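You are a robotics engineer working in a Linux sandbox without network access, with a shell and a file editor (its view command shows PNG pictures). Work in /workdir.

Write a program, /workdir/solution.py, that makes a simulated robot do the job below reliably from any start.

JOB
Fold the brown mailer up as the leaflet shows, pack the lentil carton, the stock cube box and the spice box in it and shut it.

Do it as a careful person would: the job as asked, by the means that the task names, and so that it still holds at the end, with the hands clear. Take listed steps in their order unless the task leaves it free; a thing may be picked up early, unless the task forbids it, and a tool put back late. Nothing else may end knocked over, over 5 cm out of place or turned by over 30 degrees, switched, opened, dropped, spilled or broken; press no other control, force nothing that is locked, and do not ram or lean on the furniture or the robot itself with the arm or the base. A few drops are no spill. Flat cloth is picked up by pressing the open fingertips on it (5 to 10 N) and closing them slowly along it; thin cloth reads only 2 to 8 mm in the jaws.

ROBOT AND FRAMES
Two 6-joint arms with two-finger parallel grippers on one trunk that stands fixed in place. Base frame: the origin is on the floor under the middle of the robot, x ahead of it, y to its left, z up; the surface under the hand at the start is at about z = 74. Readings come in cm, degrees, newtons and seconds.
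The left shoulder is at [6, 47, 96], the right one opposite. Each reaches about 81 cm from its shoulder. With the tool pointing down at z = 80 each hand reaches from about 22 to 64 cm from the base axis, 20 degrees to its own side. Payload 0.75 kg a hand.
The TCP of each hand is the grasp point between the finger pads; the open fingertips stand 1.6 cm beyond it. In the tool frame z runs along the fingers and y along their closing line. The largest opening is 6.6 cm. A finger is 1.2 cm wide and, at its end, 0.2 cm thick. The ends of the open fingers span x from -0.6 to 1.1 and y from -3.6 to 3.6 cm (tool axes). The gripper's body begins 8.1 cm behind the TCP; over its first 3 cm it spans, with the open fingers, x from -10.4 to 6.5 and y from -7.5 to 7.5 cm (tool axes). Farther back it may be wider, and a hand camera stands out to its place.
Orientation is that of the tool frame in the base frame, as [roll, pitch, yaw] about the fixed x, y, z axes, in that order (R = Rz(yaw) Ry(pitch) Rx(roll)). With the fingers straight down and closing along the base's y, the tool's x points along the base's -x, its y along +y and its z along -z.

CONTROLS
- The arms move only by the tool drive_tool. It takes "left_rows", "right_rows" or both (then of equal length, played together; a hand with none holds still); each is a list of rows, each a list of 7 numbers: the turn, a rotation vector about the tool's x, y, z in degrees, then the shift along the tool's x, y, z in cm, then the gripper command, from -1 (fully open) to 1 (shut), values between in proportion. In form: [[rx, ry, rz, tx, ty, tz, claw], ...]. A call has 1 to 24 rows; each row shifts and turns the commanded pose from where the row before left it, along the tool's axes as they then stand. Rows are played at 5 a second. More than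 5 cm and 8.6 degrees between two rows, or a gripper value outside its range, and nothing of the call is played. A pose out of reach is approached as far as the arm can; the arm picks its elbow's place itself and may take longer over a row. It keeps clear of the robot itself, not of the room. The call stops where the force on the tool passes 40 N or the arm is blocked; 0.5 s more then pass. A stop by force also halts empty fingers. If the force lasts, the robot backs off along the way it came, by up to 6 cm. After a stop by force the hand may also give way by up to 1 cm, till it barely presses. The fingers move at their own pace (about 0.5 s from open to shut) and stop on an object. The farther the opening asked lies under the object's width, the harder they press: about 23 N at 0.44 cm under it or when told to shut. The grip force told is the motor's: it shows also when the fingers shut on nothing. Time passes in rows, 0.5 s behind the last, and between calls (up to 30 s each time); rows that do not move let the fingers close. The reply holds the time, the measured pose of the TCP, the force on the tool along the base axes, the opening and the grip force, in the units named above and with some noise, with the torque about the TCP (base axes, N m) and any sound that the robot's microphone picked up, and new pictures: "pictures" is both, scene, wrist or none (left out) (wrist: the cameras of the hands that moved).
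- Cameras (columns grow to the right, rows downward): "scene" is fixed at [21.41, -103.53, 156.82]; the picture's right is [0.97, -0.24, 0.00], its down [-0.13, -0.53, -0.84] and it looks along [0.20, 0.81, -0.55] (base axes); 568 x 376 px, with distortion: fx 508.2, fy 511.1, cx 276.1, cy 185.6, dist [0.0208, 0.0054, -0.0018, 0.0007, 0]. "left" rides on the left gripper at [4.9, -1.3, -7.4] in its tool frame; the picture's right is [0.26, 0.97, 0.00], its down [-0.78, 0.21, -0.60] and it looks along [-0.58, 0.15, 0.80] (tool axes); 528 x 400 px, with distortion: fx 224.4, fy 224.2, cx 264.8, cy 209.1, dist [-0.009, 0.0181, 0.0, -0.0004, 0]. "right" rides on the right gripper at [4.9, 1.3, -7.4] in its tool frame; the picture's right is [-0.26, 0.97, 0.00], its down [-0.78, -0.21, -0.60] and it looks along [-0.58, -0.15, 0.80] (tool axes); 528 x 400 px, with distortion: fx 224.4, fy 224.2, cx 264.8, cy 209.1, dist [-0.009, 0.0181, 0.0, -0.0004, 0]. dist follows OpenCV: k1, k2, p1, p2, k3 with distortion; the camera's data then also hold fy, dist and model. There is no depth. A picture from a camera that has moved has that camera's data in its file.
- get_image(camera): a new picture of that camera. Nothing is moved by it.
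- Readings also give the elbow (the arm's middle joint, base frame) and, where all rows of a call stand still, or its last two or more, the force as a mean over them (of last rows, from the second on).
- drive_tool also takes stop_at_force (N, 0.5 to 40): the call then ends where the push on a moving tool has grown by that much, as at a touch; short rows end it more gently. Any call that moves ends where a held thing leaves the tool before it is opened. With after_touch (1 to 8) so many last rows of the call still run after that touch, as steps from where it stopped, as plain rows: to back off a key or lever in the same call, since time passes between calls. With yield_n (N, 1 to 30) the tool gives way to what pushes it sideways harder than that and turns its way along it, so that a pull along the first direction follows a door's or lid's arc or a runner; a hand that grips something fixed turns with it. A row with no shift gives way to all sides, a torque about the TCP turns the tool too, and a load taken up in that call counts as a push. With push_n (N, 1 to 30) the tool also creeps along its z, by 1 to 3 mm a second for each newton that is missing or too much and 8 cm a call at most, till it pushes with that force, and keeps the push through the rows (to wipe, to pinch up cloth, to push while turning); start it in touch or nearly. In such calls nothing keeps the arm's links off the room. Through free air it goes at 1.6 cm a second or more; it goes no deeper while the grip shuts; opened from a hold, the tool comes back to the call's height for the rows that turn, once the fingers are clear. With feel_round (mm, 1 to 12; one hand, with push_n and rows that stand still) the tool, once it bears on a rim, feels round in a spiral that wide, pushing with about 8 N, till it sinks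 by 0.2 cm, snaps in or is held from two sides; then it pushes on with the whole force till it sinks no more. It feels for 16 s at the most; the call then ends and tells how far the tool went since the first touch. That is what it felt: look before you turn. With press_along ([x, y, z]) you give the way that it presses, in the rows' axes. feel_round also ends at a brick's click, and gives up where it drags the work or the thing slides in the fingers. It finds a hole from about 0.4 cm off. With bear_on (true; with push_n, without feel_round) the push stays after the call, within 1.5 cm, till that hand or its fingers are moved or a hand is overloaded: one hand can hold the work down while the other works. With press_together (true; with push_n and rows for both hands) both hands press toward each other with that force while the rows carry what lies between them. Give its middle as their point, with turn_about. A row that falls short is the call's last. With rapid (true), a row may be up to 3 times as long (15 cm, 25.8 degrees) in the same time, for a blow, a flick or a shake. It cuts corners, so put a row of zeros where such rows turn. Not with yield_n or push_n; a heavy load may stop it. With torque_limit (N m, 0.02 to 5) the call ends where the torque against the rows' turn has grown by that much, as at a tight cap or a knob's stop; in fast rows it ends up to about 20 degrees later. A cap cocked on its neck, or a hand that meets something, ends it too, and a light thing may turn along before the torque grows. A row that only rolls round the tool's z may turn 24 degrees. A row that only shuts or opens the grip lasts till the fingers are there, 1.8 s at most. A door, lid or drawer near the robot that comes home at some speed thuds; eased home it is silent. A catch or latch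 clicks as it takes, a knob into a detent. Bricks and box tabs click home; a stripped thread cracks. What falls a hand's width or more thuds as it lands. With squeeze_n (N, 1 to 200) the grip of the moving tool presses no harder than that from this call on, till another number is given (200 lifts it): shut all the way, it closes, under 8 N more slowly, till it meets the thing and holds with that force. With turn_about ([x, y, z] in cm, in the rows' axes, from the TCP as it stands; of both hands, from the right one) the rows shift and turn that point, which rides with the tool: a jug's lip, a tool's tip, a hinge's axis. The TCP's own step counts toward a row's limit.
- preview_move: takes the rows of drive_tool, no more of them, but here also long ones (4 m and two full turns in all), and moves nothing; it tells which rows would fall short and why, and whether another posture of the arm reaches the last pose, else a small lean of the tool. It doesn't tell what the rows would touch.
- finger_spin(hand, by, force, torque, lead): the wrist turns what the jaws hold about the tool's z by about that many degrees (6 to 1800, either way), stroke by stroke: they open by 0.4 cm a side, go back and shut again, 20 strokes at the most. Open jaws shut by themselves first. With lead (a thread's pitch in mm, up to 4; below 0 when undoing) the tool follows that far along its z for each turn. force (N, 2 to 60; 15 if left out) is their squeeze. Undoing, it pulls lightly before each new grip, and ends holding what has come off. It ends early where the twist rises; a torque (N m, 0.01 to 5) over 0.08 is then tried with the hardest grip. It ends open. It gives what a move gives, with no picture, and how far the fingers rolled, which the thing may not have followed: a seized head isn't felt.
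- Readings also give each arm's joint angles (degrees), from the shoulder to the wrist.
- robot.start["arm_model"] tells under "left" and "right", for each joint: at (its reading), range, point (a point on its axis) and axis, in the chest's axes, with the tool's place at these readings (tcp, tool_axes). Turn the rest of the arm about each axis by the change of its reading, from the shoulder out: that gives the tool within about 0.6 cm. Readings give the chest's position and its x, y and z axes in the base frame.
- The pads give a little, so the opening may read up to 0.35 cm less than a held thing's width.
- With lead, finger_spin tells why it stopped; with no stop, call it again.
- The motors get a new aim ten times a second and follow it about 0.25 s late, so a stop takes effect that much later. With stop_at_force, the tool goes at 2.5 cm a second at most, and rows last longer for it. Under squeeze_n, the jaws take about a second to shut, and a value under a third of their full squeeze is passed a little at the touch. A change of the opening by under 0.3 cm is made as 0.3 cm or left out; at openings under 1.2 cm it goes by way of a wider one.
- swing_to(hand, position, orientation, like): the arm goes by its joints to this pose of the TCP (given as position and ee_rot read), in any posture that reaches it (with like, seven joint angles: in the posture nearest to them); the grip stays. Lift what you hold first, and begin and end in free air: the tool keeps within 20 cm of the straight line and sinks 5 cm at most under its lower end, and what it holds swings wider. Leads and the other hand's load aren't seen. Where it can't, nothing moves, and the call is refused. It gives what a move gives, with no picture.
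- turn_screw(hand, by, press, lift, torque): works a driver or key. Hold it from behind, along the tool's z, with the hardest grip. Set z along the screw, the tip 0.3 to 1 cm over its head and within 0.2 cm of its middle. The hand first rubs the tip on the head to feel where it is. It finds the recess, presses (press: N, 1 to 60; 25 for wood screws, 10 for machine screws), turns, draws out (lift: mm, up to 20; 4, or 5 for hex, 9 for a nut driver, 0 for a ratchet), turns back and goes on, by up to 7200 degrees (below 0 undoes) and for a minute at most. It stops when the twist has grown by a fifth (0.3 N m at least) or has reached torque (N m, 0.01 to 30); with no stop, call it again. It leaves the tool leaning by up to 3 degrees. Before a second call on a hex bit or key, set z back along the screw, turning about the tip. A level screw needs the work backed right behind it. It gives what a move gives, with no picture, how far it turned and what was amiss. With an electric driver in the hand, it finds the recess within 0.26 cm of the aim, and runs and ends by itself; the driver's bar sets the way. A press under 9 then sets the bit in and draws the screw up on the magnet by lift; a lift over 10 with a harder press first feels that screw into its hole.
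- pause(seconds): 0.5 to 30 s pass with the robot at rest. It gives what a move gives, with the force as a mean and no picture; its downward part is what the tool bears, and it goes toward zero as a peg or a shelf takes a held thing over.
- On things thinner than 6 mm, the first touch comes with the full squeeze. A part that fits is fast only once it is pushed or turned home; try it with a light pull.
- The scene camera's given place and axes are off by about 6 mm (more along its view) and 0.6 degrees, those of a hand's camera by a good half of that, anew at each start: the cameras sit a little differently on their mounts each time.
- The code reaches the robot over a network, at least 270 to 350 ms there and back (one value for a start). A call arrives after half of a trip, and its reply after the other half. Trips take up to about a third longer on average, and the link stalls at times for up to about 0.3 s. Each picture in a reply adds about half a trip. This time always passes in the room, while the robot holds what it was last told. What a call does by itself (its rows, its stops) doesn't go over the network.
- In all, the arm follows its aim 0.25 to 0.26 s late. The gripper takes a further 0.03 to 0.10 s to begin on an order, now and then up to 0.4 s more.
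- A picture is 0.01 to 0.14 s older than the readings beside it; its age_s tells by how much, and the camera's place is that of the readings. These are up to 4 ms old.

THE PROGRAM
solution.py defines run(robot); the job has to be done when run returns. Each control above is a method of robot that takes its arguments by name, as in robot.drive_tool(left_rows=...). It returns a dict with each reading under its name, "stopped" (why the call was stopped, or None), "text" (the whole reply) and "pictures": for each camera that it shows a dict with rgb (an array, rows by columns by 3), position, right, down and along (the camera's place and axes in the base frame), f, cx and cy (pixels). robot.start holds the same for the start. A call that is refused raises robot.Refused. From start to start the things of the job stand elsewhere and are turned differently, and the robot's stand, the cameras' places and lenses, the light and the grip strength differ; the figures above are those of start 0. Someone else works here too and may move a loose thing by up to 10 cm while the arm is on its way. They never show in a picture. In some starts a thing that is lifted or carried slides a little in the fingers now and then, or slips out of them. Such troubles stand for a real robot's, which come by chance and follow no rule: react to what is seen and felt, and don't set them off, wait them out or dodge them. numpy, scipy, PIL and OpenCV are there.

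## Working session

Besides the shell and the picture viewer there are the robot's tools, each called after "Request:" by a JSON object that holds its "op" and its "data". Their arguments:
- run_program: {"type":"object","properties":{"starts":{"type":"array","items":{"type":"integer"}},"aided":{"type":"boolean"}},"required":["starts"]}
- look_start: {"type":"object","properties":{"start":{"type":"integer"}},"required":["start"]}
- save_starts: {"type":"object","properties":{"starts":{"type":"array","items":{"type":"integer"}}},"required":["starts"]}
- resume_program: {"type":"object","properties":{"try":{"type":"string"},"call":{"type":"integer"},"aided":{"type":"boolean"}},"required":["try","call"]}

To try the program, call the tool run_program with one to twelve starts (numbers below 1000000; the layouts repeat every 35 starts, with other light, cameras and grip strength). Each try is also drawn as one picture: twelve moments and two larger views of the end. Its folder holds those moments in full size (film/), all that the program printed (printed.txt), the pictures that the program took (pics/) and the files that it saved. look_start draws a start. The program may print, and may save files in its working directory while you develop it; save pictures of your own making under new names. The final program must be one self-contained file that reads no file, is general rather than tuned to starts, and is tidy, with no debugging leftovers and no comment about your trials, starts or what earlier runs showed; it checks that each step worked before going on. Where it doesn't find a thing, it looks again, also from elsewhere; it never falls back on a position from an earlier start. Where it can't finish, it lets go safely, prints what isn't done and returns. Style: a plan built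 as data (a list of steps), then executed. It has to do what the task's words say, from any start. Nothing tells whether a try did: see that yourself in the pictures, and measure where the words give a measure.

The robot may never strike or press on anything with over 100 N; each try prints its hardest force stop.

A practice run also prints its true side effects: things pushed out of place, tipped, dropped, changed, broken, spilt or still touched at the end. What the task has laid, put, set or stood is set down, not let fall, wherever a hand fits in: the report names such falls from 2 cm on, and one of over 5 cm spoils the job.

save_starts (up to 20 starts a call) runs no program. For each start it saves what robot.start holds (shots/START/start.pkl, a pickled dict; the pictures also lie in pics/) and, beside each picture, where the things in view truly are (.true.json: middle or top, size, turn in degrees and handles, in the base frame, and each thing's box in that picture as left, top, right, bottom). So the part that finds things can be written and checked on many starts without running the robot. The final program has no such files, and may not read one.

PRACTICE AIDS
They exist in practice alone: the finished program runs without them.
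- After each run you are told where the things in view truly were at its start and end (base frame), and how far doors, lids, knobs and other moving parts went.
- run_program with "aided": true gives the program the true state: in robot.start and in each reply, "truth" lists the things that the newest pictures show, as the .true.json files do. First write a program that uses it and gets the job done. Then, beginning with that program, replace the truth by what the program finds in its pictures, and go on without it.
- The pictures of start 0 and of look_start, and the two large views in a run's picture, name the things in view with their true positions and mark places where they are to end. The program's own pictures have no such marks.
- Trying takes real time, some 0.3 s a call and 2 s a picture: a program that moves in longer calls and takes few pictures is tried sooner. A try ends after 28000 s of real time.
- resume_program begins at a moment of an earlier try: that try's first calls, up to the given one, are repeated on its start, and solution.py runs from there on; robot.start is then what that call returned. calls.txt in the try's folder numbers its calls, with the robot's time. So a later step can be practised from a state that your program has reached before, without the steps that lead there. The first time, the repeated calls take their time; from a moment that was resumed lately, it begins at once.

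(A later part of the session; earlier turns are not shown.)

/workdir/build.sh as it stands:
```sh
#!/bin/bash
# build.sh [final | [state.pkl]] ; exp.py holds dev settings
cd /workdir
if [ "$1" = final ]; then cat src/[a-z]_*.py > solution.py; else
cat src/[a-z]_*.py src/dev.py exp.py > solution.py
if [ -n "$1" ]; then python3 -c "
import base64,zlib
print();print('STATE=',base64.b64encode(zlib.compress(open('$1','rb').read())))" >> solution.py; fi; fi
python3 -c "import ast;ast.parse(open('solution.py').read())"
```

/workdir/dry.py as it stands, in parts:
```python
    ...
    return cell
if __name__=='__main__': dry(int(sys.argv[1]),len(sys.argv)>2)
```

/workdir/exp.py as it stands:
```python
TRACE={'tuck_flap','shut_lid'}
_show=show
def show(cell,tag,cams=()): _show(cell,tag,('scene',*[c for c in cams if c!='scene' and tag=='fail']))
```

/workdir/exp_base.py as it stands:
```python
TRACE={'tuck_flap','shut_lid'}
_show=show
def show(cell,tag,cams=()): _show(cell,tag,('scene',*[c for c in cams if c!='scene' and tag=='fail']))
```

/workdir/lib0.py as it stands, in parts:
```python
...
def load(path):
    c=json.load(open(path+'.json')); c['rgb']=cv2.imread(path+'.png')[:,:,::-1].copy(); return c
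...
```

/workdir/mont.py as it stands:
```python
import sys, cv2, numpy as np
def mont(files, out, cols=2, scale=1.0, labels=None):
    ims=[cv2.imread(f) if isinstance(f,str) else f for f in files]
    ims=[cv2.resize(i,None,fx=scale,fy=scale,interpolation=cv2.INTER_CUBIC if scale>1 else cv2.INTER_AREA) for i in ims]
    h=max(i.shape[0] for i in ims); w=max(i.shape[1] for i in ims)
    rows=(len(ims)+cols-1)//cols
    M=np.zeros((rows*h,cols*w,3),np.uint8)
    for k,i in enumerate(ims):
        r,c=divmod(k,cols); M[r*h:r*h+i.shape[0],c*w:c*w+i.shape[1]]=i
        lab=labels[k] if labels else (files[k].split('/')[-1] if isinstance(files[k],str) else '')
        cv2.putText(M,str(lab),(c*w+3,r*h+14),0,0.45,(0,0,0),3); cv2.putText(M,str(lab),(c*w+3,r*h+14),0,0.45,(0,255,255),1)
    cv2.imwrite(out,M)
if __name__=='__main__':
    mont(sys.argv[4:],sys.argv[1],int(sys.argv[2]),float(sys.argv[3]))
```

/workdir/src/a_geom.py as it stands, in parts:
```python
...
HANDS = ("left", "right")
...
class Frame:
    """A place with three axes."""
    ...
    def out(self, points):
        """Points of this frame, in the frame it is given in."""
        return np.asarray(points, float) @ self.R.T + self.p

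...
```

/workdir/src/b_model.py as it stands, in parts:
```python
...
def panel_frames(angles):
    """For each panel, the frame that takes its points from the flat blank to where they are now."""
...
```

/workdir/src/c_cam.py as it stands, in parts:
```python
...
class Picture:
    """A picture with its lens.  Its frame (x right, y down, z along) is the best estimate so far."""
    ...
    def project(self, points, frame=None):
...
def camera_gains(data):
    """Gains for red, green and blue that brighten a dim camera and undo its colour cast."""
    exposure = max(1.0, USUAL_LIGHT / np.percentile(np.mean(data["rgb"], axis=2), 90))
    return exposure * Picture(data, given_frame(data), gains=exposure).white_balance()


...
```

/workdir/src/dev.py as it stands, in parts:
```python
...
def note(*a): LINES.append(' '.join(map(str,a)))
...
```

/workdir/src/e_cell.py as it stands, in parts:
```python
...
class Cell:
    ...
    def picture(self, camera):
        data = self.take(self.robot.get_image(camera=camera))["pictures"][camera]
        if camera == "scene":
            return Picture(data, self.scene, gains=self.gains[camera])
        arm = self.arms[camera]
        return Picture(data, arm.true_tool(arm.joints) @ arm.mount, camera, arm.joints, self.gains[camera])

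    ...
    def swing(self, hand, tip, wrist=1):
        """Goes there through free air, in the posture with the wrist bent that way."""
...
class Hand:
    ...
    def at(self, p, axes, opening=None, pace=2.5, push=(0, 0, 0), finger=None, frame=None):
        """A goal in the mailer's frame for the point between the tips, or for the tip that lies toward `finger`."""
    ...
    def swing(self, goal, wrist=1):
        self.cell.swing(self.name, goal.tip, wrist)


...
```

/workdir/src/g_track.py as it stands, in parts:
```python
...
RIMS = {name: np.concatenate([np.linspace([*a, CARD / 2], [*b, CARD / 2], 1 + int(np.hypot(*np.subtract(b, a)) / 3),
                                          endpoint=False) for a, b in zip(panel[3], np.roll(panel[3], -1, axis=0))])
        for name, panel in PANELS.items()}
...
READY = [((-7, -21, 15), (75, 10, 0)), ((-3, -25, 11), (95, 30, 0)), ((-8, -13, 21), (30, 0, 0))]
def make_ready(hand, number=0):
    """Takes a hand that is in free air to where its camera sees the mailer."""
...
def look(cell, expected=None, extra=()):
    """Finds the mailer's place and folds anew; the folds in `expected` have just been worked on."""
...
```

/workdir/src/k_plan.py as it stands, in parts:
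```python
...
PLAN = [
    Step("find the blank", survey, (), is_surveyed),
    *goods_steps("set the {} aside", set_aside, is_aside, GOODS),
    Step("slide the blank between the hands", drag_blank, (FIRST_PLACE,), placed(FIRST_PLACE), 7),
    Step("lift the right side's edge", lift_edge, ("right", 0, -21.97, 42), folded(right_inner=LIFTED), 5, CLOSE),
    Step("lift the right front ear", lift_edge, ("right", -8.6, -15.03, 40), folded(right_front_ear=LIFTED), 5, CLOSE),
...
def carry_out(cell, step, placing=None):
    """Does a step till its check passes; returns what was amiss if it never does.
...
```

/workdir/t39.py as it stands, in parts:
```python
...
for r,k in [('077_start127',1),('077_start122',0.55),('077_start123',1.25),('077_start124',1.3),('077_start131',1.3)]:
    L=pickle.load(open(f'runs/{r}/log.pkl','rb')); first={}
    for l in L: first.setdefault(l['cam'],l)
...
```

Request:
{"op": "run_program", "data": {"starts": [1029,1013,1025,1028], "aided": true}}

```text
start 1029: the program ran to its end; ended at 1373 s after 681 calls; force stops 1, the hardest at 40 N; side effects: none; picture: runs/089_start1029/film.png
truly, at the start (base frame, cm): brown mailer middle [30.8, -5.0, 74.1], turned -89.0 degrees; lentil carton middle [47.6, 31.2, 74.9], turned -108.0 degrees; brown mailer inside top [31.2, -5.0, 74.3], turned -89.0 degrees; stock cube box middle [53.2, 22.5, 74.9], turned -101.0 degrees; spice box middle [52.0, -25.6, 74.9], turned -78.0 degrees; brown mailer back wall middle [39.6, -4.8, 74.1], turned to -0.0 degrees (shut 90.0, open 0.0); brown mailer right outer wall middle [31.1, -17.7, 74.1], turned to -0.0 degrees (shut 90.0, open 0.0); brown mailer right back ear middle [39.7, -16.9, 74.1], turned to 0.0 degrees (shut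 90.0, open 0.0); brown mailer left inner wall middle [30.5, 14.2, 74.1], turned to 0.0 degrees (shut 90.0, open 0.0); brown mailer front wall middle [22.1, -5.2, 74.1], turned to 0.0 degrees (shut 90.0, open 0.0); brown mailer right wall top middle [31.1, -21.0, 74.1], turned to 0.0 degrees (shut 90.0, open 0.0); brown mailer left wall top middle [30.5, 11.0, 74.1], turned to 0.0 degrees (shut 90.0, open 0.0); brown mailer left back ear middle [39.3, 7.3, 74.1], turned to 0.0 degrees (shut 90.0, open 0.0); brown mailer right front ear middle [22.4, -17.3, 74.1], turned to -0.0 degrees (shut 90.0, open 0.0); brown mailer lid middle [48.3, -4.7, 74.1], turned to -0.0 degrees (shut 90.0, open 0.0); brown mailer left outer wall middle [30.6, 7.8, 74.1], turned to -0.0 degrees (shut 90.0, open 0.0)
truly, at the end (base frame, cm): brown mailer right wall top middle [37.8, -8.6, 80.0], turned to 84.0 degrees (shut 90.0, open 0.0); brown mailer left wall top middle [38.2, 10.4, 79.9], turned to 91.1 degrees (shut 90.0, open 0.0); brown mailer right outer wall middle [37.8, -9.0, 77.1], turned to 89.5 degrees (shut 90.0, open 0.0); brown mailer right inner wall middle [37.8, -8.3, 77.2], turned to 95.3 degrees (shut 90.0, open 0.0); brown mailer left outer wall middle [38.2, 10.7, 77.1], turned to 89.5 degrees (shut 90.0, open 0.0); brown mailer right lid wing middle [37.8, -7.6, 77.6], turned to 96.5 degrees (shut 90.0, open 0.0); brown mailer left lid wing middle [38.1, 9.5, 77.6], turned to 91.2 degrees (shut 90.0, open 0.0); brown mailer left inner wall middle [38.2, 10.0, 77.1], turned to 88.2 degrees (shut 90.0, open 0.0); eight-sided hub middle [26.0, -38.5, 77.9], turned -90.0 degrees; brown mailer lid middle [38.0, 0.9, 79.7], turned to 90.8 degrees (shut 90.0, open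 0.0); brown mailer front wall middle [32.1, 1.0, 77.0], turned to 89.1 degrees (shut 90.0, open 0.0); brown mailer tuck flap middle [32.4, 1.0, 77.0], turned to 88.8 degrees (shut 90.0, open 0.0); marble foot middle [40.0, -38.5, 76.7], turned -90.0 degrees; brown mailer back wall middle [43.8, 0.8, 77.1], turned to 91.3 degrees (shut 90.0, open 0.0); yoghurt maker cover middle [34.2, 56.0, 79.6], turned 180.0 degrees; square post middle [54.5, -43.0, 75.2], turned -98.0 degrees
truly, parts that move: brown mailer back wall turns from 90 (shut) to 0 (open) degrees: -0 at the start, -0 to 149.8 on the way, 91.3 at the end; brown mailer right outer wall turns from 90 (shut) to 0 (open) degrees: -0 at the start, -0.2 to 90.6 on the way, 89.5 at the end; brown mailer right back ear turns from 90 (shut) to 0 (open) degrees: 0 at the start, -18 to 160.7 on the way, 89.5 at the end; brown mailer left inner wall turns from 90 (shut) to 0 (open) degrees: 0 at the start, 0 to 109.6 on the way, 88.2 at the end; brown mailer front wall turns from 90 (shut) to 0 (open) degrees: 0 at the start, 0 to 149 on the way, 89.1 at the end; brown mailer right wall top turns from 90 (shut) to 0 (open) degrees: 0 at the start, -0.3 to 98.9 on the way, 84 at the end; brown mailer left wall top turns from 90 (shut) to 0 (open) degrees: 0 at the start, 0 to 98.7 on the way, 91.1 at the end; brown mailer left back ear turns from 90 (shut) to 0 (open) degrees: 0 at the start, -40.1 to 161.5 on the way, 89.7 at the end
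done

start 1013: the program ran to its end; ended at 1292 s after 629 calls; force stops 0; side effects: none; picture: runs/089_start1013/film.png
truly, at the start (base frame, cm): brown mailer middle [33.5, -8.6, 74.1], turned -77.0 degrees; lentil carton middle [45.6, 31.2, 74.9], turned -105.0 degrees; brown mailer inside top [33.9, -8.5, 74.3], turned -77.0 degrees; stock cube box middle [60.9, 12.3, 74.9], turned -82.0 degrees; spice box middle [49.2, -25.1, 74.9], turned -88.0 degrees; brown mailer right front ear middle [27.7, -22.3, 74.1], turned to -0.0 degrees (shut 90.0, open 0.0); brown mailer right outer wall middle [36.3, -21.0, 74.1], turned to -0.0 degrees (shut 90.0, open 0.0); brown mailer front wall middle [25.0, -10.5, 74.1], turned to 0.0 degrees (shut 90.0, open 0.0); brown mailer right wall top middle [37.0, -24.2, 74.1], turned to 0.0 degrees (shut 90.0, open 0.0); brown mailer right inner wall middle [37.7, -27.3, 74.1], turned to 0.0 degrees (shut 90.0, open 0.0); brown mailer left inner wall middle [29.3, 10.1, 74.1], turned to 0.0 degrees (shut 90.0, open 0.0); brown mailer right back ear middle [44.6, -18.5, 74.1], turned to 0.0 degrees (shut 90.0, open 0.0); brown mailer left wall top middle [30.0, 7.0, 74.1], turned to 0.0 degrees (shut 90.0, open 0.0); brown mailer back wall middle [42.1, -6.6, 74.1], turned to -0.0 degrees (shut 90.0, open 0.0); brown mailer left outer wall middle [30.7, 3.9, 74.1], turned to -0.0 degrees (shut 90.0, open 0.0); brown mailer left front ear middle [22.4, 1.3, 74.1], turned to -0.0 degrees (shut 90.0, open 0.0)
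truly, at the end (base frame, cm): brown mailer right wall top middle [38.7, -8.4, 80.0], turned to 81.3 degrees (shut 90.0, open 0.0); brown mailer left wall top middle [40.1, 10.6, 80.0], turned to 82.7 degrees (shut 90.0, open 0.0); brown mailer right outer wall middle [38.7, -8.7, 77.1], turned to 89.6 degrees (shut 90.0, open 0.0); brown mailer right inner wall middle [38.7, -8.0, 77.2], turned to 97.9 degrees (shut 90.0, open 0.0); brown mailer right lid wing middle [38.8, -7.4, 77.6], turned to 95.1 degrees (shut 90.0, open 0.0); brown mailer left outer wall middle [40.2, 10.9, 77.1], turned to 89.6 degrees (shut 90.0, open 0.0); brown mailer left inner wall middle [40.1, 10.2, 77.2], turned to 96.5 degrees (shut 90.0, open 0.0); brown mailer left lid wing middle [40.1, 9.7, 77.6], turned to 92.1 degrees (shut 90.0, open 0.0); eight-sided hub middle [26.0, -38.5, 77.9], turned -90.0 degrees; brown mailer lid middle [39.5, 1.1, 79.7], turned to 91.0 degrees (shut 90.0, open 0.0); brown mailer front wall middle [33.5, 1.5, 77.0], turned to 89.1 degrees (shut 90.0, open 0.0); brown mailer tuck flap middle [33.8, 1.5, 76.9], turned to 88.6 degrees (shut 90.0, open 0.0); marble foot middle [40.0, -38.5, 76.7], turned -90.0 degrees; brown mailer back wall middle [45.2, 0.7, 77.1], turned to 91.3 degrees (shut 90.0, open 0.0); yoghurt maker cover middle [34.2, 56.0, 79.6], turned 180.0 degrees; square post middle [54.5, -43.0, 75.2], turned -98.0 degrees
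truly, parts that move: brown mailer right front ear turns from 90 (shut) to 0 (open) degrees: -0 at the start, -36.9 to 160.2 on the way, 89.5 at the end; brown mailer right outer wall turns from 90 (shut) to 0 (open) degrees: -0 at the start, -0.2 to 90.6 on the way, 89.6 at the end; brown mailer front wall turns from 90 (shut) to 0 (open) degrees: 0 at the start, 0 to 149.6 on the way, 89.1 at the end; brown mailer right wall top turns from 90 (shut) to 0 (open) degrees: 0 at the start, -0.2 to 99.1 on the way, 81.3 at the end; brown mailer right inner wall turns from 90 (shut) to 0 (open) degrees: 0 at the start, -0.4 to 110.3 on the way, 97.9 at the end; brown mailer left inner wall turns from 90 (shut) to 0 (open) degrees: 0 at the start, -0.1 to 109.2 on the way, 96.5 at the end; brown mailer right back ear turns from 90 (shut) to 0 (open) degrees: 0 at the start, -16.2 to 162.5 on the way, 89.5 at the end; brown mailer left wall top turns from 90 (shut) to 0 (open) degrees: 0 at the start, -0.1 to 98.8 on the way, 82.7 at the end
done

start 1025: the program ran to its end; ended at 1281 s after 636 calls; force stops 1, the hardest at 40 N; side effects: none; picture: runs/089_start1025/film.png
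truly, at the start (base frame, cm): brown mailer middle [34.5, 0.3, 74.1], turned -95.0 degrees; lentil carton middle [38.6, 26.8, 74.9], turned -67.0 degrees; brown mailer inside top [34.9, 0.2, 74.3], turned -95.0 degrees; stock cube box middle [50.7, 20.0, 74.9], turned -111.0 degrees; spice box middle [51.0, -30.0, 74.9], turned -73.0 degrees; brown mailer left wall top middle [36.0, 16.2, 74.1], turned to 0.0 degrees (shut 90.0, open 0.0); brown mailer left inner wall middle [36.3, 19.4, 74.1], turned to 0.0 degrees (shut 90.0, open 0.0); brown mailer left outer wall middle [35.7, 13.0, 74.1], turned to -0.0 degrees (shut 90.0, open 0.0); brown mailer left back ear middle [44.3, 11.5, 74.1], turned to 0.0 degrees (shut 90.0, open 0.0); brown mailer left front ear middle [27.0, 13.1, 74.1], turned to -0.0 degrees (shut 90.0, open 0.0); brown mailer right outer wall middle [33.4, -12.4, 74.1], turned to -0.0 degrees (shut 90.0, open 0.0); brown mailer left lid wing middle [53.0, 9.5, 74.1], turned to 0.0 degrees (shut 90.0, open 0.0); brown mailer right wall top middle [33.1, -15.6, 74.1], turned to 0.0 degrees (shut 90.0, open 0.0); brown mailer right front ear middle [24.8, -11.0, 74.1], turned to -0.0 degrees (shut 90.0, open 0.0); brown mailer right back ear middle [42.1, -12.6, 74.1], turned to 0.0 degrees (shut 90.0, open 0.0); brown mailer back wall middle [43.3, -0.5, 74.1], turned to -0.0 degrees (shut 90.0, open 0.0)
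truly, at the end (base frame, cm): brown mailer left wall top middle [38.1, 10.9, 79.9], turned to 93.2 degrees (shut 90.0, open 0.0); brown mailer right wall top middle [38.2, -8.2, 80.0], turned to 81.1 degrees (shut 90.0, open 0.0); brown mailer left outer wall middle [38.1, 11.2, 77.1], turned to 89.5 degrees (shut 90.0, open 0.0); brown mailer right outer wall middle [38.2, -8.5, 77.1], turned to 89.6 degrees (shut 90.0, open 0.0); brown mailer left inner wall middle [38.1, 10.5, 77.1], turned to 86.1 degrees (shut 90.0, open 0.0); brown mailer left lid wing middle [38.1, 9.9, 77.6], turned to 95.1 degrees (shut 90.0, open 0.0); brown mailer right inner wall middle [38.2, -7.8, 77.2], turned to 98.1 degrees (shut 90.0, open 0.0); brown mailer right lid wing middle [38.2, -7.1, 77.6], turned to 95.6 degrees (shut 90.0, open 0.0); brown mailer lid middle [38.2, 1.4, 79.7], turned to 91.0 degrees (shut 90.0, open 0.0); brown mailer front wall middle [32.2, 1.3, 77.0], turned to 89.1 degrees (shut 90.0, open 0.0); brown mailer tuck flap middle [32.5, 1.3, 76.9], turned to 88.6 degrees (shut 90.0, open 0.0); brown mailer back wall middle [44.0, 1.4, 77.1], turned to 91.3 degrees (shut 90.0, open 0.0); eight-sided hub middle [26.0, -43.5, 77.9], turned -90.0 degrees; marble foot middle [40.0, -43.5, 76.7], turned -90.0 degrees; yoghurt maker cover middle [34.2, 51.1, 79.6], turned 180.0 degrees; square post middle [54.5, -48.0, 75.2], turned -98.0 degrees
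truly, parts that move: brown mailer left wall top turns from 90 (shut) to 0 (open) degrees: 0 at the start, 0 to 98.8 on the way, 93.2 at the end; brown mailer left inner wall turns from 90 (shut) to 0 (open) degrees: 0 at the start, 0 to 110.6 on the way, 86.1 at the end; brown mailer left outer wall turns from 90 (shut) to 0 (open) degrees: -0 at the start, -0.2 to 90.6 on the way, 89.5 at the end; brown mailer left back ear turns from 90 (shut) to 0 (open) degrees: 0 at the start, -40.5 to 164.5 on the way, 89.5 at the end; brown mailer left front ear turns from 90 (shut) to 0 (open) degrees: -0 at the start, -32.9 to 162.9 on the way, 89.5 at the end; brown mailer right outer wall turns from 90 (shut) to 0 (open) degrees: -0 at the start, -0.2 to 90.5 on the way, 89.6 at the end; brown mailer left lid wing turns from 90 (shut) to 0 (open) degrees: 0 at the start, 0 to 165.4 on the way, 95.1 at the end; brown mailer right wall top turns from 90 (shut) to 0 (open) degrees: 0 at the start, -0.2 to 98 on the way, 81.1 at the end
done

start 1028: the program ran to its end; ended at 1348 s after 658 calls; force stops 0; side effects: none; picture: runs/089_start1028/film.png
truly, at the start (base frame, cm): brown mailer middle [29.5, -2.7, 74.1], turned -66.0 degrees; lentil carton middle [40.3, 29.2, 74.9], turned -92.0 degrees; brown mailer inside top [29.9, -2.5, 74.3], turned -66.0 degrees; stock cube box middle [62.0, 10.6, 74.9], turned -76.0 degrees; spice box middle [48.1, -25.2, 74.9], turned -70.0 degrees; brown mailer right outer wall middle [34.8, -14.3, 74.1], turned to -0.0 degrees (shut 90.0, open 0.0); brown mailer right wall top middle [36.1, -17.3, 74.1], turned to 0.0 degrees (shut 90.0, open 0.0); brown mailer right front ear middle [26.6, -17.3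, 74.1], turned to -0.0 degrees (shut 90.0, open 0.0); brown mailer right inner wall middle [37.4, -20.2, 74.1], turned to 0.0 degrees (shut 90.0, open 0.0); brown mailer right back ear middle [42.4, -10.2, 74.1], turned to 0.0 degrees (shut 90.0, open 0.0); brown mailer front wall middle [21.5, -6.3, 74.1], turned to 0.0 degrees (shut 90.0, open 0.0); brown mailer back wall middle [37.6, 0.9, 74.1], turned to -0.0 degrees (shut 90.0, open 0.0); brown mailer right lid wing middle [50.0, -5.4, 74.1], turned to 0.0 degrees (shut 90.0, open 0.0); brown mailer left outer wall middle [24.3, 8.9, 74.1], turned to -0.0 degrees (shut 90.0, open 0.0); brown mailer left wall top middle [23.0, 11.9, 74.1], turned to 0.0 degrees (shut 90.0, open 0.0); brown mailer left back ear middle [32.5, 11.9, 74.1], turned to 0.0 degrees (shut 90.0, open 0.0)
truly, at the end (base frame, cm): brown mailer right wall top middle [38.5, -7.8, 80.0], turned to 84.3 degrees (shut 90.0, open 0.0); brown mailer left wall top middle [39.2, 11.2, 80.0], turned to 88.8 degrees (shut 90.0, open 0.0); brown mailer right outer wall middle [38.5, -8.1, 77.1], turned to 89.5 degrees (shut 90.0, open 0.0); brown mailer left outer wall middle [39.2, 11.5, 77.1], turned to 89.5 degrees (shut 90.0, open 0.0); brown mailer right inner wall middle [38.6, -7.4, 77.2], turned to 95.0 degrees (shut 90.0, open 0.0); brown mailer right lid wing middle [38.6, -6.7, 77.6], turned to 98.6 degrees (shut 90.0, open 0.0); brown mailer left inner wall middle [39.2, 10.8, 77.1], turned to 90.5 degrees (shut 90.0, open 0.0); brown mailer left lid wing middle [39.2, 10.3, 77.6], turned to 93.3 degrees (shut 90.0, open 0.0); eight-sided hub middle [26.0, -38.5, 77.9], turned -90.0 degrees; brown mailer lid middle [38.9, 1.7, 79.7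], turned to 91.0 degrees (shut 90.0, open 0.0); brown mailer front wall middle [32.9, 1.9, 77.0], turned to 89.1 degrees (shut 90.0, open 0.0); brown mailer tuck flap middle [33.2, 1.9, 76.9], turned to 88.6 degrees (shut 90.0, open 0.0); marble foot middle [40.0, -38.5, 76.7], turned -90.0 degrees; brown mailer back wall middle [44.7, 1.5, 77.1], turned to 91.3 degrees (shut 90.0, open 0.0); yoghurt maker cover middle [34.2, 56.0, 79.6], turned 180.0 degrees; square post middle [54.5, -43.0, 75.2], turned -98.0 degrees
truly, parts that move: brown mailer right outer wall turns from 90 (shut) to 0 (open) degrees: -0 at the start, -0.2 to 90.5 on the way, 89.5 at the end; brown mailer right wall top turns from 90 (shut) to 0 (open) degrees: 0 at the start, 0 to 98.6 on the way, 84.3 at the end; brown mailer right front ear turns from 90 (shut) to 0 (open) degrees: -0 at the start, -36.2 to 160.8 on the way, 89.5 at the end; brown mailer right inner wall turns from 90 (shut) to 0 (open) degrees: 0 at the start, 0 to 109.8 on the way, 95 at the end; brown mailer right back ear turns from 90 (shut) to 0 (open) degrees: 0 at the start, -13.1 to 162.2 on the way, 89.5 at the end; brown mailer front wall turns from 90 (shut) to 0 (open) degrees: 0 at the start, 0 to 148.3 on the way, 89.1 at the end; brown mailer back wall turns from 90 (shut) to 0 (open) degrees: -0 at the start, -0 to 147.4 on the way, 91.3 at the end; brown mailer right lid wing turns from 90 (shut) to 0 (open) degrees: 0 at the start, -1.6 to 170.9 on the way, 98.6 at the end
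done
```

```bash
cd /workdir && cp solution.py /tmp/dev_089.py; ./build.sh final; for s in 1029 1013 1025 1028; do echo == $s; grep -A4 "fold the right wing in" runs/089_start$s/dev.txt | grep look | cut -c1-150; grep -B2 -A3 "STOP.*force" runs/089_start$s/dev.txt | cut -c1-220; grep "fold_wing" runs/089_start$s/moves.txt | cut -c1-170 | tail -5; done; sed -n '/^def lift_edge/,/^def /p;/^def roll_side/,/^def seat/p' src/j_fold.py
```

```text
== 1029
  look [39.2  1.9] -1.0 q[0.68] err [-0.   0.1] 0.1 Lw=97/91 Rt=90/84 Ri=90/95 Rw=41/96
  look [39.3  1.8] -1.0 q[0.68] err [-0.   0.1] 0.1 Lw=96/91 Rt=90/84 Ri=90/95 Rw=58/97
17 roll the right side in #365
  try
    # 382 STOP stopped in row 4 (left hand): the force on the tool passed its ['press_home:1595']
    # 386 heard: click, click
  look [42.1  9.8] -1.5 q[0.82] err [-0.1 -0. ] 0.3 Lt=102/91 Rfe=100/90 Ro=89/90 Rt=93/80 Ri=95/99
18 press the sides home #399
#606 fold_wing:1721 l [-0.3  0.8  2.3] e[-0.   0.1  0. ] r0 w0.0 F[-1.  3. 21.] r [ -3.  -21.8  13.9] e[-0.   0.2 -0.1] r0 w0.0 F[ 5.  3. -3.]
#621 fold_wing:1712 l [-0.1  0.7  2.9] e[ 0.2 -0.   0.1] r0 w0.0 F[-2.  2.  2.]
#622 fold_wing:1713 l [-0.1  0.7  2.2] e[ 0.2 -0.  -0. ] r0 w0.0 F[-2.  4. 19.]
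#625 fold_wing:1716 l [-0.   0.6  2.3] e[ 0.3 -0.1  0. ] r0 w0.0 F[-0. -2. 19.] r [ 5.4 -5.7 10.5] e[ 0.4 -0.2  0.1] r1 w0.0 F[-5. -4.  3.]
#627 fold_wing:1721 l [-0.   0.6  2.3] e[ 0.3 -0.1  0. ] r0 w0.0 F[-0. -0. 20.] r [ -2.9 -21.9  14.1] e[0.1 0.1 0.1] r0 w0.0 F[ 6.  4. -2.]
== 1013
  look [39.4  1.5] -1.8 q[0.7] err [-0.1 -0. ] 0.0 Lt=90/83 Li=90/97 Rt=90/81 Ri=90/98 Rw=60/95
#568 fold_wing:1721 l [-2.9 21.8 14. ] e[ 0.1 -0.2 -0. ] r0 w0.0 F[ 6. -3. -3.] r [-0.3 -0.7  2.4] e[ 0.  -0.   0.2] r0 w0.0 F[ 0.  0. 22.]
#578 fold_wing:1712 l [-0.2  0.8  2.8] e[ 0.1  0.1 -0. ] r0 w0.0 F[ 2. -1.  2.]
#579 fold_wing:1713 l [-0.2  0.8  2.3] e[0.1 0.1 0. ] r0 w0.0 F[-0. -0. 20.]
#582 fold_wing:1716 l [-0.2  0.9  2.3] e[0.1 0.2 0. ] r0 w0.0 F[ 0.  1. 21.] r [ 5.5 -5.9 10.5] e[ 0.4 -0.3  0. ] r0 w0.0 F[-5. -6.  4.]
#584 fold_wing:1721 l [-0.3  0.9  2.3] e[0.  0.2 0. ] r0 w0.0 F[ 0.  0. 22.] r [ -2.9 -22.1  13.9] e[ 0.1 -0.1 -0.1] r0 w0.0 F[ 6.  4. -2.]
== 1025
  look [39.4  1.5] 0.3 q[0.72] err [0.3 0.1] 0.4 Rt=90/81 Ri=90/98 Rw=97/96
7 lift the left side's edge #148
  try
    # 158 STOP stopped in row 2 (left hand): the force on the tool passed its ['lift_edge:1489']
  FAILED: stopped in row 2 (left hand): the force on the tool passed its limit at 40 N (the readings are from 
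   [fail] [-0.  -0.7] -0.7 t0 Li=16 | l [ 0.2 17.6  2.5] e[0. 0. 0.] w6.3 F[1. 0. 7.] r [-12.  -19.2  15.1] e[0. 0. 0.] w6.6 F[2. 2. 0.]
  look [34.1  1.5] 13.5 q[0.91] err [-0.1 -0. ] 0.1 Li=15/16
#569 fold_wing:1721 l [-3.  21.9 13.9] e[-0.  -0.1 -0.1] r0 w0.0 F[ 6. -2. -3.] r [-0.1 -0.7  2.4] e[ 0.2 -0.   0.1] r1 w0.0 F[-0.  0. 23.]
#579 fold_wing:1712 l [-0.2  0.8  2.8] e[ 0.1  0.1 -0. ] r0 w0.0 F[ 1. -2.  3.]
#580 fold_wing:1713 l [-0.2  0.8  2.4] e[0.1 0.1 0.1] r0 w0.0 F[ 0.  0. 22.]
#583 fold_wing:1716 l [-0.2  0.8  2.4] e[0.1 0.1 0.1] r0 w0.0 F[-1. -0. 23.] r [ 5.6 -5.9 10.5] e[ 0.5 -0.4 -0. ] r1 w0.0 F[-5. -4.  2.]
#585 fold_wing:1721 l [-0.2  0.8  2.4] e[0.1 0.1 0.1] r0 w0.0 F[-0. -0. 23.] r [ -3.  -22.   14.1] e[0.  0.  0.1] r0 w0.0 F[ 5.  3. -2.]
== 1028
  look [39.3  1.4] -2.3 q[0.64] err [0.2 0. ] -0.2 Rt=90/84 Ri=90/95 Rw=65/99
#597 fold_wing:1721 l [-3.  22.1 13.9] e[-0.   0.1 -0.1] r0 w0.0 F[ 6. -3. -3.] r [-0.2 -0.6  2.3] e[0.1 0.1 0. ] r1 w0.0 F[-1. -2. 20.]
#607 fold_wing:1712 l [-0.3  0.7  2.7] e[-0.  -0.  -0.1] r0 w0.0 F[ 1. -1.  2.]
#608 fold_wing:1713 l [-0.3  0.7  2.2] e[ 0.  -0.  -0.1] r0 w0.0 F[ 3. -6. 22.]
#611 fold_wing:1716 l [-0.3  0.7  2.2] e[ 0.   0.  -0.1] r1 w0.0 F[ 3. -3. 22.] r [ 5.5 -5.8 10.5] e[ 0.4 -0.2  0.1] r1 w0.0 F[-5. -4.  3.]
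#613 fold_wing:1721 l [-0.3  0.8  2.2] e[-0.   0.1 -0.1] r0 w0.0 F[-1.  1. 22.] r [ -3. -22.  14.] e[-0. -0.  0.] r0 w0.0 F[ 5.  3. -4.]
def lift_edge(cell, name, x, y, rock):
    """Presses the card with one fingertip, hooks its edge with the other and rocks back, to bend the edge up."""
    hand, span = cell.hands[name], 6.2

    def outer(inward, z, lean, **more):
        return hand.at((x, y + inward, z), (90, lean, 90), span, finger=-Y, **more)

    def inner(inward, z, lean, opening=span, **more):
        return hand.at((x, y + inward + span, z), (90, lean, 90), span, finger=Y, **more)._replace(opening=opening)

    hand.swing(outer(-0.9, 12, 2))
    hand.go(outer(-0.9, 6, 2), outer(-0.9, 1, 1), inner(-0.9, 0.9, 0), settle=0.15)
    hand.go(inner(-0.9, 0.3, 0, pace=0.3), inner(-0.9, 0.3, 0, push=-9 * Z))
    card = hand.fingertip(Y)[2]
    hand.go(inner(-0.9, card + 0.2, 0, pace=0.3), outer(-0.9, card - 0.1, 5, pace=0.3),
            outer(-0.9, card - 0.3, 5, push=-9 * Z))
    table = hand.fingertip(-Y)[2]
    tilt = np.clip(np.degrees((card - table) / span) + 0.4, 0.5, 5)
    z, press = card + 0.08, 2 * Y - 24 * Z
    hand.go(outer(-0.9, table + 0.05, tilt + 1.5, push=-Z))
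    for ease in (0.05, 0.13, 0.21, 0.29, 0.37):
        hand.go(outer(0.2, table + ease, tilt + 1.5, pace=0.25, push=-Z))
        if hand.fingertip(-Y)[1] > y - 0.1:
            break
    hand.go(inner(0.2, z, tilt, pace=0.2, push=-Z), inner(0.2, z, tilt, push=-24 * Z), inner(0.2, z, tilt, push=press))
    hand.go(inner(0.2, z, tilt, 0, push=press), squeeze_n=7.5)
    if hand.arm.width > span - 0.7:
        hand.go(inner(0.2, z, -4, 0, pace=2, push=press), inner(0.2, z + 0.1, -rock, 0, pace=2, push=press - 3 * Z))
    opening = min(WIDEST, hand.arm.width + 0.6)
    hand.go(hand.here(opening=opening), hand.here(0.5 * Z, opening, 0.5), squeeze_n=200)
    hand.go(hand.here((0, -0.6, 1.5), WIDEST, 0.5), inner(-0.5, 7, 0, WIDEST), inner(-0.5, 12, 0, WIDEST))


def raise_wall(cell, name, wall, skew, hold):
def roll_side(cell, name):
    """Lifts the side, rolls it over the ears and presses its tabs into the floor."""
    hand, holder, x = cell.hands[name], cell.hands[name].other, -3.3
    rim_stands = cell.angles.get(holder.name + " outer", 0) > 80
    all_tabs = 4 if rim_stands else 2

    def scoop(y, z, pace=2.5):
        return hand.at((0, y, z), (90, 55, 90), 5, pace, finger=-Z)

    def raised(outer, inner):
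        return scoop(*on_panel("right inner", (0, -19.92, -0.1), right_outer=outer, right_top=inner,
                               right_inner=inner)[1:], pace=1)

    def lead(y, z, opening, pace=2.5, lean=55, push=(0, 0, 0)):
        axes = rot_y(-np.interp(lean, (28, 48), (13, 0))) @ posture(90, lean, 90)
        return hand.at((x, y, z), axes, opening, pace, push, finger=Y)

    def astride(y, z, lean=0):
        return lead(y, z, (y + 10) / cosd(lean), 1, lean)

    def press_home():
        """Squeezes the two walls together, lower down if the tabs stick on the floor, and presses them into it."""
        hand.go(lead(-8.5, 2, 1.9, 0.3, 0))
        hand.go(hand.here(opening=0), squeeze_n=12)
        if hand.arm.width > 1.2:
            hand.go(astride(-7.7, 2), astride(-7.7, 1)._replace(pace=0.3), squeeze_n=200)
            hand.go(lead(-8.5, 1, 1.5, 0.3, 0), lead(-9.5, 1, 0, 0.2, 0))
            let_set(cell, 2)
        else:
            hand.go(hand.here(-0.7 * Z, 0, 0.15, -15 * Z))
            hand.go(hand.here())
            hand.go(hand.here(opening=1.5), squeeze_n=200)

    if rim_stands:
        holder.go(*press_rim(holder, 22))
    else:
        press_floor(holder, (-1.8, -4.5), (90, 18, -90), 0, 16)
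    hand.swing(hand.at((-1, -22, 14), (90, 45, 90)))
    if cell.angles.get(name + " outer", 0) < 38:
        hand.go(scoop(-23.5, 7), scoop(-23.5, 1.8), scoop(-23, 0.75, 0.4), settle=0.15)
        hand.go(scoop(-20, 0.75, 0.6), raised(10, 12), raised(22, 12), raised(40, 12), raised(64, 16), raised(40, 11),
                scoop(-22, 5.5), scoop(-23, 7))
        hand.go(lead(-23, 6.5, 0), lead(-19, 6, 0), lead(-14.5, 7, 0, 1), lead(-11.5, 7.6, 0, 0.8),
                lead(-10.6, 7.8, 1.5, 0.8))
        hand.go(lead(-9.4, 7.9, 2.5, 0.5), lead(-8.4, 7.7, 3, 0.5))
    else:
        hand.go(lead(-17, 7.9, 5.5), lead(-13, 7.9, 5.5, 1), lead(-9.5, 8.6, 5, 0.6), lead(-7.2, 8.2, 5, 0.4))
    hand.go(lead(-7.3, 6.8, 3.9, 0.4, 46), lead(-7.3, 5.4, 3.9, 0.3, 46, -8 * Z))
    let_set(cell, 5)
    if rim_stands and holder.fingertip(Y)[2] < RIM - 0.6:
        raise Failed("the box has slid from under the holding hand")
    if hand.fingertip(Y)[2] > 5.9:
        raise Failed(f"the {name} side does not fold in")
    hand.go(*[astride(*spot) for spot in ((-7.3, 5.1, 46), (-7, 4.8, 40), (-6.5, 4.4, 30), (-6, 3.9, 20),
                                          (-5.7, 3.3, 10), (-5.6, 2.7))])
    let_set(cell, 3)
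    hand.go(*[astride(*spot) for spot in ((-5.8, 2.1), (-6.1, 1.5), (-6.5, 1.1), (-6.9, 1), (-7.3, 1), (-7.7, 1.2),
                                          (-8.1, 1.4), (-8.5, 1.7))])
    for _ in range(6):
        with suppress(Stopped):
            holder.go(holder.here(push=(-8 if rim_stands else -16) * Z))
            press_home()
        if cell.clicks >= all_tabs:
            break
    hand.go(hand.here(opening=2.5 if cell.clicks >= all_tabs - 1 else WIDEST), squeeze_n=200)
    hand.go(hand.here(7.5 * Z, pace=1.5))
    hand.go(hand.at((-3.5, -16, 11), (90, 35, 90)), hand.at((-3.5, -18, 13), (90, 35, 0)))
    if cell.clicks < all_tabs:
        hand.go(*press_rim(hand, 15))
        hand.go(*leave_rim(hand))
    if cell.clicks >= all_tabs:
        cell.felt.add(name + " tabs")
    if rim_stands:
        holder.go(*leave_rim(holder))
    else:
        leave_floor(holder)


def seat_sides(cell):
```

```bash
cd /workdir && sed -n 1,58p src/g_track.py; grep -n "def card\|def is_card\|cardness\|self.card" src/c_cam.py; sed -n '/^class Picture/,/def project/p' src/c_cam.py; ls t3[0-9].py t4[0-2].py | tr '\n' ' '; grep -l "log.pkl" t*.py | tail -4
```

```text
# ---------------------------------------------------------------- following the mailer as it is folded

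RIMS = {name: np.concatenate([np.linspace([*a, CARD / 2], [*b, CARD / 2], 1 + int(np.hypot(*np.subtract(b, a)) / 3),
                                          endpoint=False) for a, b in zip(panel[3], np.roll(panel[3], -1, axis=0))])
        for name, panel in PANELS.items()}
RIM_ENDS = np.cumsum([len(rim) for rim in RIMS.values()])[:-1]


def mailer_rims(box, angles):
    frames = panel_frames(angles)
    return box.out(np.concatenate([frames[name].out(rim) for name, rim in RIMS.items()]))


def mailer_mask(picture, rims, shrink=1):
    """The pixels that the mailer covers, in the picture shrunk by that factor."""
    mask = np.zeros(picture.grey[::shrink, ::shrink].shape, np.uint8)
    for rim in np.split(np.round(16 / shrink * picture.project(rims)).astype(np.int32), RIM_ENDS):
        cv2.fillPoly(mask, [rim], 1, shift=4)
    return mask


def rough_fit(pictures, box, angles, doubts):
    """Climbs to the place and angles that cover most brown; very doubtful angles are tried over their whole range."""
    names = list(doubts)
    spread = np.r_[2.0, 2.0, 6.0, [doubts[name] for name in names]]
    start = np.r_[0.0, 0.0, 0.0, [angles.get(name, 0.0) for name in names]]

    browns = [picture.brown[::2, ::2] * (2 * np.linalg.norm(picture.frame.p - box.p) / picture.focal[0]) ** 2
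              for picture in pictures]

    def score(x):
        rims = mailer_rims(box.shifted(*x[:3]), {**angles, **dict(zip(names, x[3:]))})
        fit = sum(brown[mailer_mask(picture, rims, 2) > 0].sum() for picture, brown in zip(pictures, browns))
        return fit - 1.5 * np.minimum(((x - start) / spread) ** 2, 3).sum()

    best, x = score(start), start
    for scale in (2, 1, 1, 0.5, 0.25):
        for _ in range(5):
            before = best
            for index, step in enumerate(scale * np.r_[1.5, 1.5, 4, np.full(len(names), 6)]):
                values = [x[index] - step, x[index] + step]
                if spread[index] >= 25 and scale >= 1:
                    values = np.arange(-10, 111, 8)
                elif index >= 3 and scale > 1:
                    values = []
                for value in values:
                    trial = np.r_[x[:index], value, x[index + 1:]]
                    result = score(trial)
                    if result > best:
                        best, x = result, trial
            if best < before + 2:
                break
    return box.shifted(*x[:3]), {**angles, **dict(zip(names, x[3:]))}


def fine_fit(pictures, box, angles, expected, doubts):
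class Picture:
    """A picture with its lens.  Its frame (x right, y down, z along) is the best estimate so far."""

    def __init__(self, data, frame, hand=None, joints=None, gains=1.0):
        self.rgb = (np.asarray(data["rgb"]) * gains).astype(np.float32)
        self.glare = np.interp(np.asarray(data["rgb"])[..., 0], (238, 248, 253), (0, 0.2, 1))  # red at its limit
        self.focal = vec(data["f"], data.get("fy", data["f"]))
        self.centre = vec(data["cx"], data["cy"])
        self.dist = np.array(data.get("dist", np.zeros(5)), float)
        self.frame, self.hand, self.joints = frame, hand, joints
        self.size = vec(self.rgb.shape[1], self.rgb.shape[0])
        self.grey = self.rgb.mean(axis=2)
        self.warmth = (self.rgb[..., 0] - self.rgb[..., 2]) / (self.grey + 15)
        self.green = (self.rgb[..., 1] - (self.rgb[..., 0] + self.rgb[..., 2]) / 2) / (self.grey + 15)
        hsv = cv2.cvtColor(cv2.GaussianBlur(self.rgb, (0, 0), 0.6), cv2.COLOR_RGB2HSV)
        self.hue, self.saturation = (hsv[..., 0] + 60) % 360 - 60, hsv[..., 1]
        red, green, blue = np.moveaxis(self.rgb, 2, 0)
        black = (red < 85) & (red - blue < 12 + 0.3 * self.grey) & (green - red < 8 + 0.1 * self.grey)
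        robot = cv2.morphologyEx(black.astype(np.uint8), cv2.MORPH_OPEN, np.ones((6, 6), np.uint8))
        self.free = 1.0 - cv2.dilate(robot, np.ones((7, 7), np.uint8))
        self.cool, self.warm = self.table_and_card_warmth()
        brown = np.clip(2 * (self.warmth - self.cool) / (self.warm - self.cool) - 1, -1, 1)
        self.brown = (brown * self.free * ((brown < 0) | (abs(self.hue - 36) < 12))).astype(np.float32)

    def work_area(self):
        """A sample of the bright pixels that look onto the middle of the table, as an index."""
        pixels = np.stack(np.meshgrid(np.arange(4, self.size[0], 5), np.arange(4, self.size[1], 5)), axis=-1)
        spots = self.on_level(pixels, TABLE)
        use = (abs(spots[..., 0] - 41) < 23) & (abs(spots[..., 1]) < 34) & (self.sample(self.grey, pixels) > 105)
        return tuple(pixels[use].astype(int).T[::-1])

    def white_balance(self):
        """Gains that undo this camera's colour cast: the table, the coolest large thing, gets its own colour."""
        area = self.work_area()
        if len(area[0]) < 100:
            return 1.0
        table = abs(self.warmth[area] - np.percentile(self.warmth[area], 15)) < 0.03
        colour = np.median(self.rgb[area][table], axis=0)
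        return TABLE_COLOUR / colour * colour.mean() / TABLE_COLOUR.mean()

    def table_and_card_warmth(self):
        """The two colours that fill the work area, in the light of this picture."""
        area = self.work_area()
        warmth = self.warmth[area]
        warmth, cool, warm = warmth[(abs(self.green[area]) < 0.07) & (abs(warmth - 0.12) < 0.35)], -0.04, 0.26
        for _ in range(4):
            low = warmth < cool + 0.14
            cool = np.median(warmth[low]) if low.sum() > 25 else cool
            warm = np.percentile(warmth[~low], 35) if (~low).sum() > 25 else cool + 0.3
        return cool, float(np.clip(warm, cool + 0.2, cool + 0.36))

    def on_level(self, pixels, z):
        rays = self.rays(pixels) @ self.frame.R.T
        return self.frame.p + rays * ((z - self.frame.p[2]) / np.minimum(rays[..., 2:], -1e-3))

    def project(self, points, frame=None):
t30.py t31.py t32.py t33.py t34.py t35.py t36.py t37.py t38.py t39.py t40.py t41.py t42.py t37.py
t39.py
t6.py
t7.py
```

```bash
cd /workdir && cat > t46.py <<'EOF'
import pickle,glob,sys,cv2,numpy as np
from dry import *
from mont import mont
def pics(run,tag):
    L=[l for l in pickle.load(open(run+'/log.pkl','rb')) if l['tag']==tag and 'result' in l][:3]
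    st=pickle.load(open(run+'/log.pkl','rb')); out=[]
    for l in L:
        first=next(x for x in st if x['cam']==l['cam'])
        d=dict(l['data']); d['rgb']=cv2.imdecode(d['rgb'],1); f=dict(first['data']); f['rgb']=cv2.imdecode(f['rgb'],1)
        out.append(Picture(d,Frame(*l['frame']),None if l['cam']=='scene' else l['cam'],None,camera_gains(f)))
    return out,L
if __name__=='__main__':
    ims=[]
    for run in ('runs/089_start1029','runs/089_start1013'):
        P,L=pics(run,'27'); box=Frame(*L[0]['result'][:2]); A=L[0]['result'][2]
        for p in P[1:]:
            for mode in (0,1):
                im=np.clip(p.rgb[...,::-1] if mode==0 else np.repeat(128+127*p.brown[...,None],3,2),0,255).astype(np.uint8).copy()
                im=cv2.resize(im,None,fx=2,fy=2)
                for a,c in ((A['right wing'],(0,0,255)),(96,(0,255,0))):
                    fr=panel_frames({**A,'right wing':a})['right wing']; cv2.polylines(im,[np.round(2*p.project(box.out(fr.out(RIMS['right wing'])))).astype(np.int32)],True,c,1)
                ims.append(im[380:800,330:730])
    mont(ims,'v/m.png',4,0.8,['']*len(ims))
EOF
python3 t46.py
```

```text
(no output)
```

View /workdir/v/m.png

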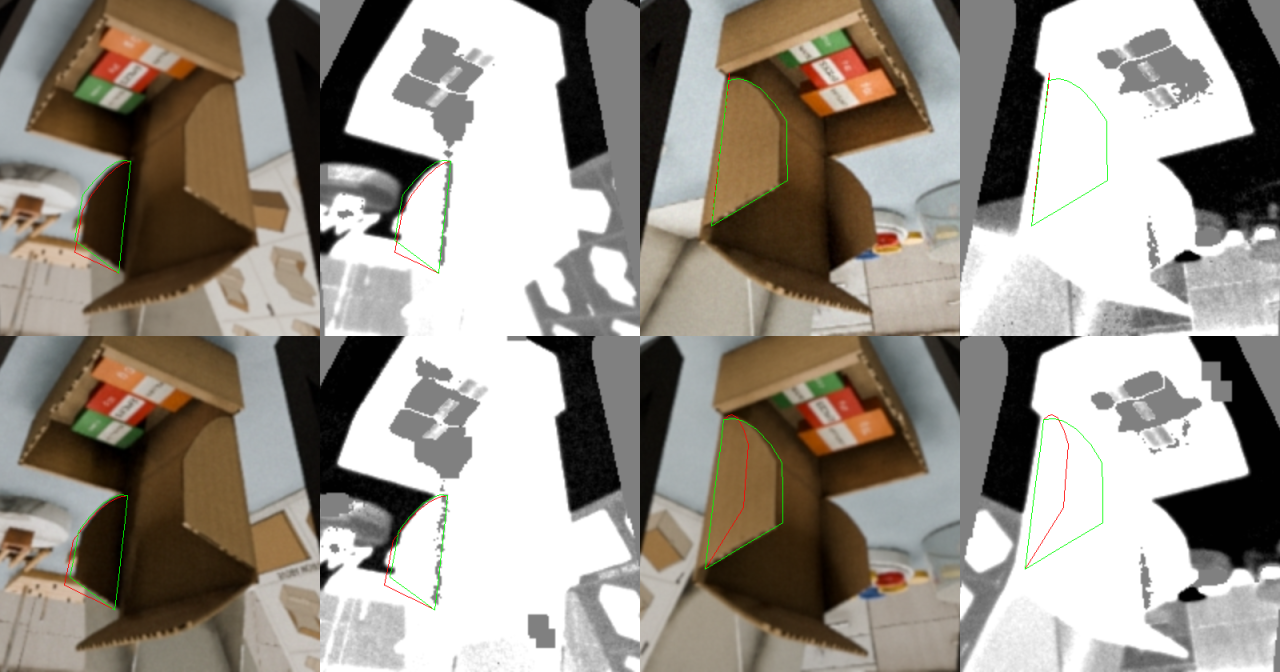

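```bash
cd /workdir && grep -E "^(26|27|28) " runs/089_start1029/dev.txt runs/089_start1013/dev.txt && cat exp_base.py > exp.py && cat >> exp.py <<'EOF'
LAST=25
def HOOK(cell):
    def test(names):
        for name in names:
            hand=cell.hands[name]
            for pose in (READY[2],((-7,-9,17),(0,0,0)),((-7,-12,17),(10,0,0))):
                keep=cell.box,dict(cell.angles); cell.robot.tag='t'
                make_ready(hand); hand.swing(hand.at(*pose)); note(name,pose)
                look(cell,{name+' wing':95},[cell.picture(name)]); cell.box,cell.angles=keep
    test(HANDS)
    for n in (26,27): note(n,carry_out(cell,PLAN[n]._replace(tries=1)))
    test(HANDS)
EOF
./build.sh runs/089_start1029/state_26.pkl
```

```text
runs/089_start1029/dev.txt:26 fold the left wing in #578
runs/089_start1029/dev.txt:27 fold the right wing in #598
runs/089_start1029/dev.txt:28 set the box straight #635
runs/089_start1013/dev.txt:26 fold the left wing in #560
runs/089_start1013/dev.txt:27 fold the right wing in #576
runs/089_start1013/dev.txt:28 set the box straight #592
```

Request:
{"op": "resume_program", "data": {"try": "089_start1029", "call": 578, "aided": true}}

```text
start 1029: the program ran to its end; ended at 1351 s after 136 calls; force stops 0; side effects: none; picture: runs/090_start1029/film.png
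truly, at the start (base frame, cm): brown mailer middle [30.8, -5.0, 74.1], turned -89.0 degrees; lentil carton middle [47.6, 31.2, 74.9], turned -108.0 degrees; brown mailer inside top [31.2, -5.0, 74.3], turned -89.0 degrees; stock cube box middle [53.2, 22.5, 74.9], turned -101.0 degrees; spice box middle [52.0, -25.6, 74.9], turned -78.0 degrees; brown mailer back wall middle [39.6, -4.8, 74.1], turned to -0.0 degrees (shut 90.0, open 0.0); brown mailer right outer wall middle [31.1, -17.7, 74.1], turned to -0.0 degrees (shut 90.0, open 0.0); brown mailer right back ear middle [39.7, -16.9, 74.1], turned to 0.0 degrees (shut 90.0, open 0.0); brown mailer left inner wall middle [30.5, 14.2, 74.1], turned to 0.0 degrees (shut 90.0, open 0.0); brown mailer front wall middle [22.1, -5.2, 74.1], turned to 0.0 degrees (shut 90.0, open 0.0); brown mailer right wall top middle [31.1, -21.0, 74.1], turned to 0.0 degrees (shut 90.0, open 0.0); brown mailer left wall top middle [30.5, 11.0, 74.1], turned to 0.0 degrees (shut 90.0, open 0.0); brown mailer left back ear middle [39.3, 7.3, 74.1], turned to 0.0 degrees (shut 90.0, open 0.0); brown mailer right front ear middle [22.4, -17.3, 74.1], turned to -0.0 degrees (shut 90.0, open 0.0); brown mailer lid middle [48.3, -4.7, 74.1], turned to -0.0 degrees (shut 90.0, open 0.0); brown mailer left outer wall middle [30.6, 7.8, 74.1], turned to -0.0 degrees (shut 90.0, open 0.0)
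truly, at the end (base frame, cm): brown mailer middle [38.7, 1.5, 74.1], turned -92.0 degrees; lentil carton middle [39.3, 6.5, 75.2], turned -93.0 degrees; brown mailer inside top [39.1, 1.5, 74.3], turned -92.0 degrees; stock cube box middle [38.7, -2.8, 75.2], turned -93.0 degrees; spice box middle [38.7, 1.7, 75.2], turned -93.0 degrees; brown mailer right wall top middle [38.4, -8.0, 80.0], turned to 82.0 degrees (shut 90.0, open 0.0); brown mailer right lid wing middle [42.6, -7.1, 85.9], turned to 96.0 degrees (shut 90.0, open 0.0); brown mailer left wall top middle [39.0, 11.0, 80.0], turned to 84.9 degrees (shut 90.0, open 0.0); brown mailer left lid wing middle [43.0, 10.2, 85.9], turned to 86.7 degrees (shut 90.0, open 0.0); brown mailer right outer wall middle [38.4, -8.4, 77.1], turned to 89.6 degrees (shut 90.0, open 0.0); brown mailer left outer wall middle [39.0, 11.3, 77.1], turned to 89.5 degrees (shut 90.0, open 0.0); brown mailer right inner wall middle [38.5, -7.7, 77.2], turned to 97.2 degrees (shut 90.0, open 0.0); brown mailer left inner wall middle [39.0, 10.6, 77.2], turned to 94.3 degrees (shut 90.0, open 0.0); brown mailer left back ear middle [42.3, 10.9, 77.0], turned to 89.5 degrees (shut 90.0, open 0.0); brown mailer tuck flap middle [43.0, 1.4, 92.8], turned to 59.1 degrees (shut 90.0, open 0.0); eight-sided hub middle [26.0, -38.5, 77.9], turned -90.0 degrees
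truly, parts that move: brown mailer back wall turns from 90 (shut) to 0 (open) degrees: -0 at the start, -0 to 149.8 on the way, 89.1 at the end; brown mailer right outer wall turns from 90 (shut) to 0 (open) degrees: -0 at the start, -0.2 to 90.5 on the way, 89.6 at the end; brown mailer right back ear turns from 90 (shut) to 0 (open) degrees: 0 at the start, -18 to 161 on the way, 89.5 at the end; brown mailer left inner wall turns from 90 (shut) to 0 (open) degrees: 0 at the start, 0 to 109.3 on the way, 94.3 at the end; brown mailer front wall turns from 90 (shut) to 0 (open) degrees: 0 at the start, 0 to 149.2 on the way, 89.7 at the end; brown mailer right wall top turns from 90 (shut) to 0 (open) degrees: 0 at the start, -0.3 to 99.1 on the way, 82 at the end; brown mailer left wall top turns from 90 (shut) to 0 (open) degrees: 0 at the start, 0 to 98.7 on the way, 84.9 at the end; brown mailer left back ear turns from 90 (shut) to 0 (open) degrees: 0 at the start, -40.1 to 160.7 on the way, 89.5 at the end
done
```

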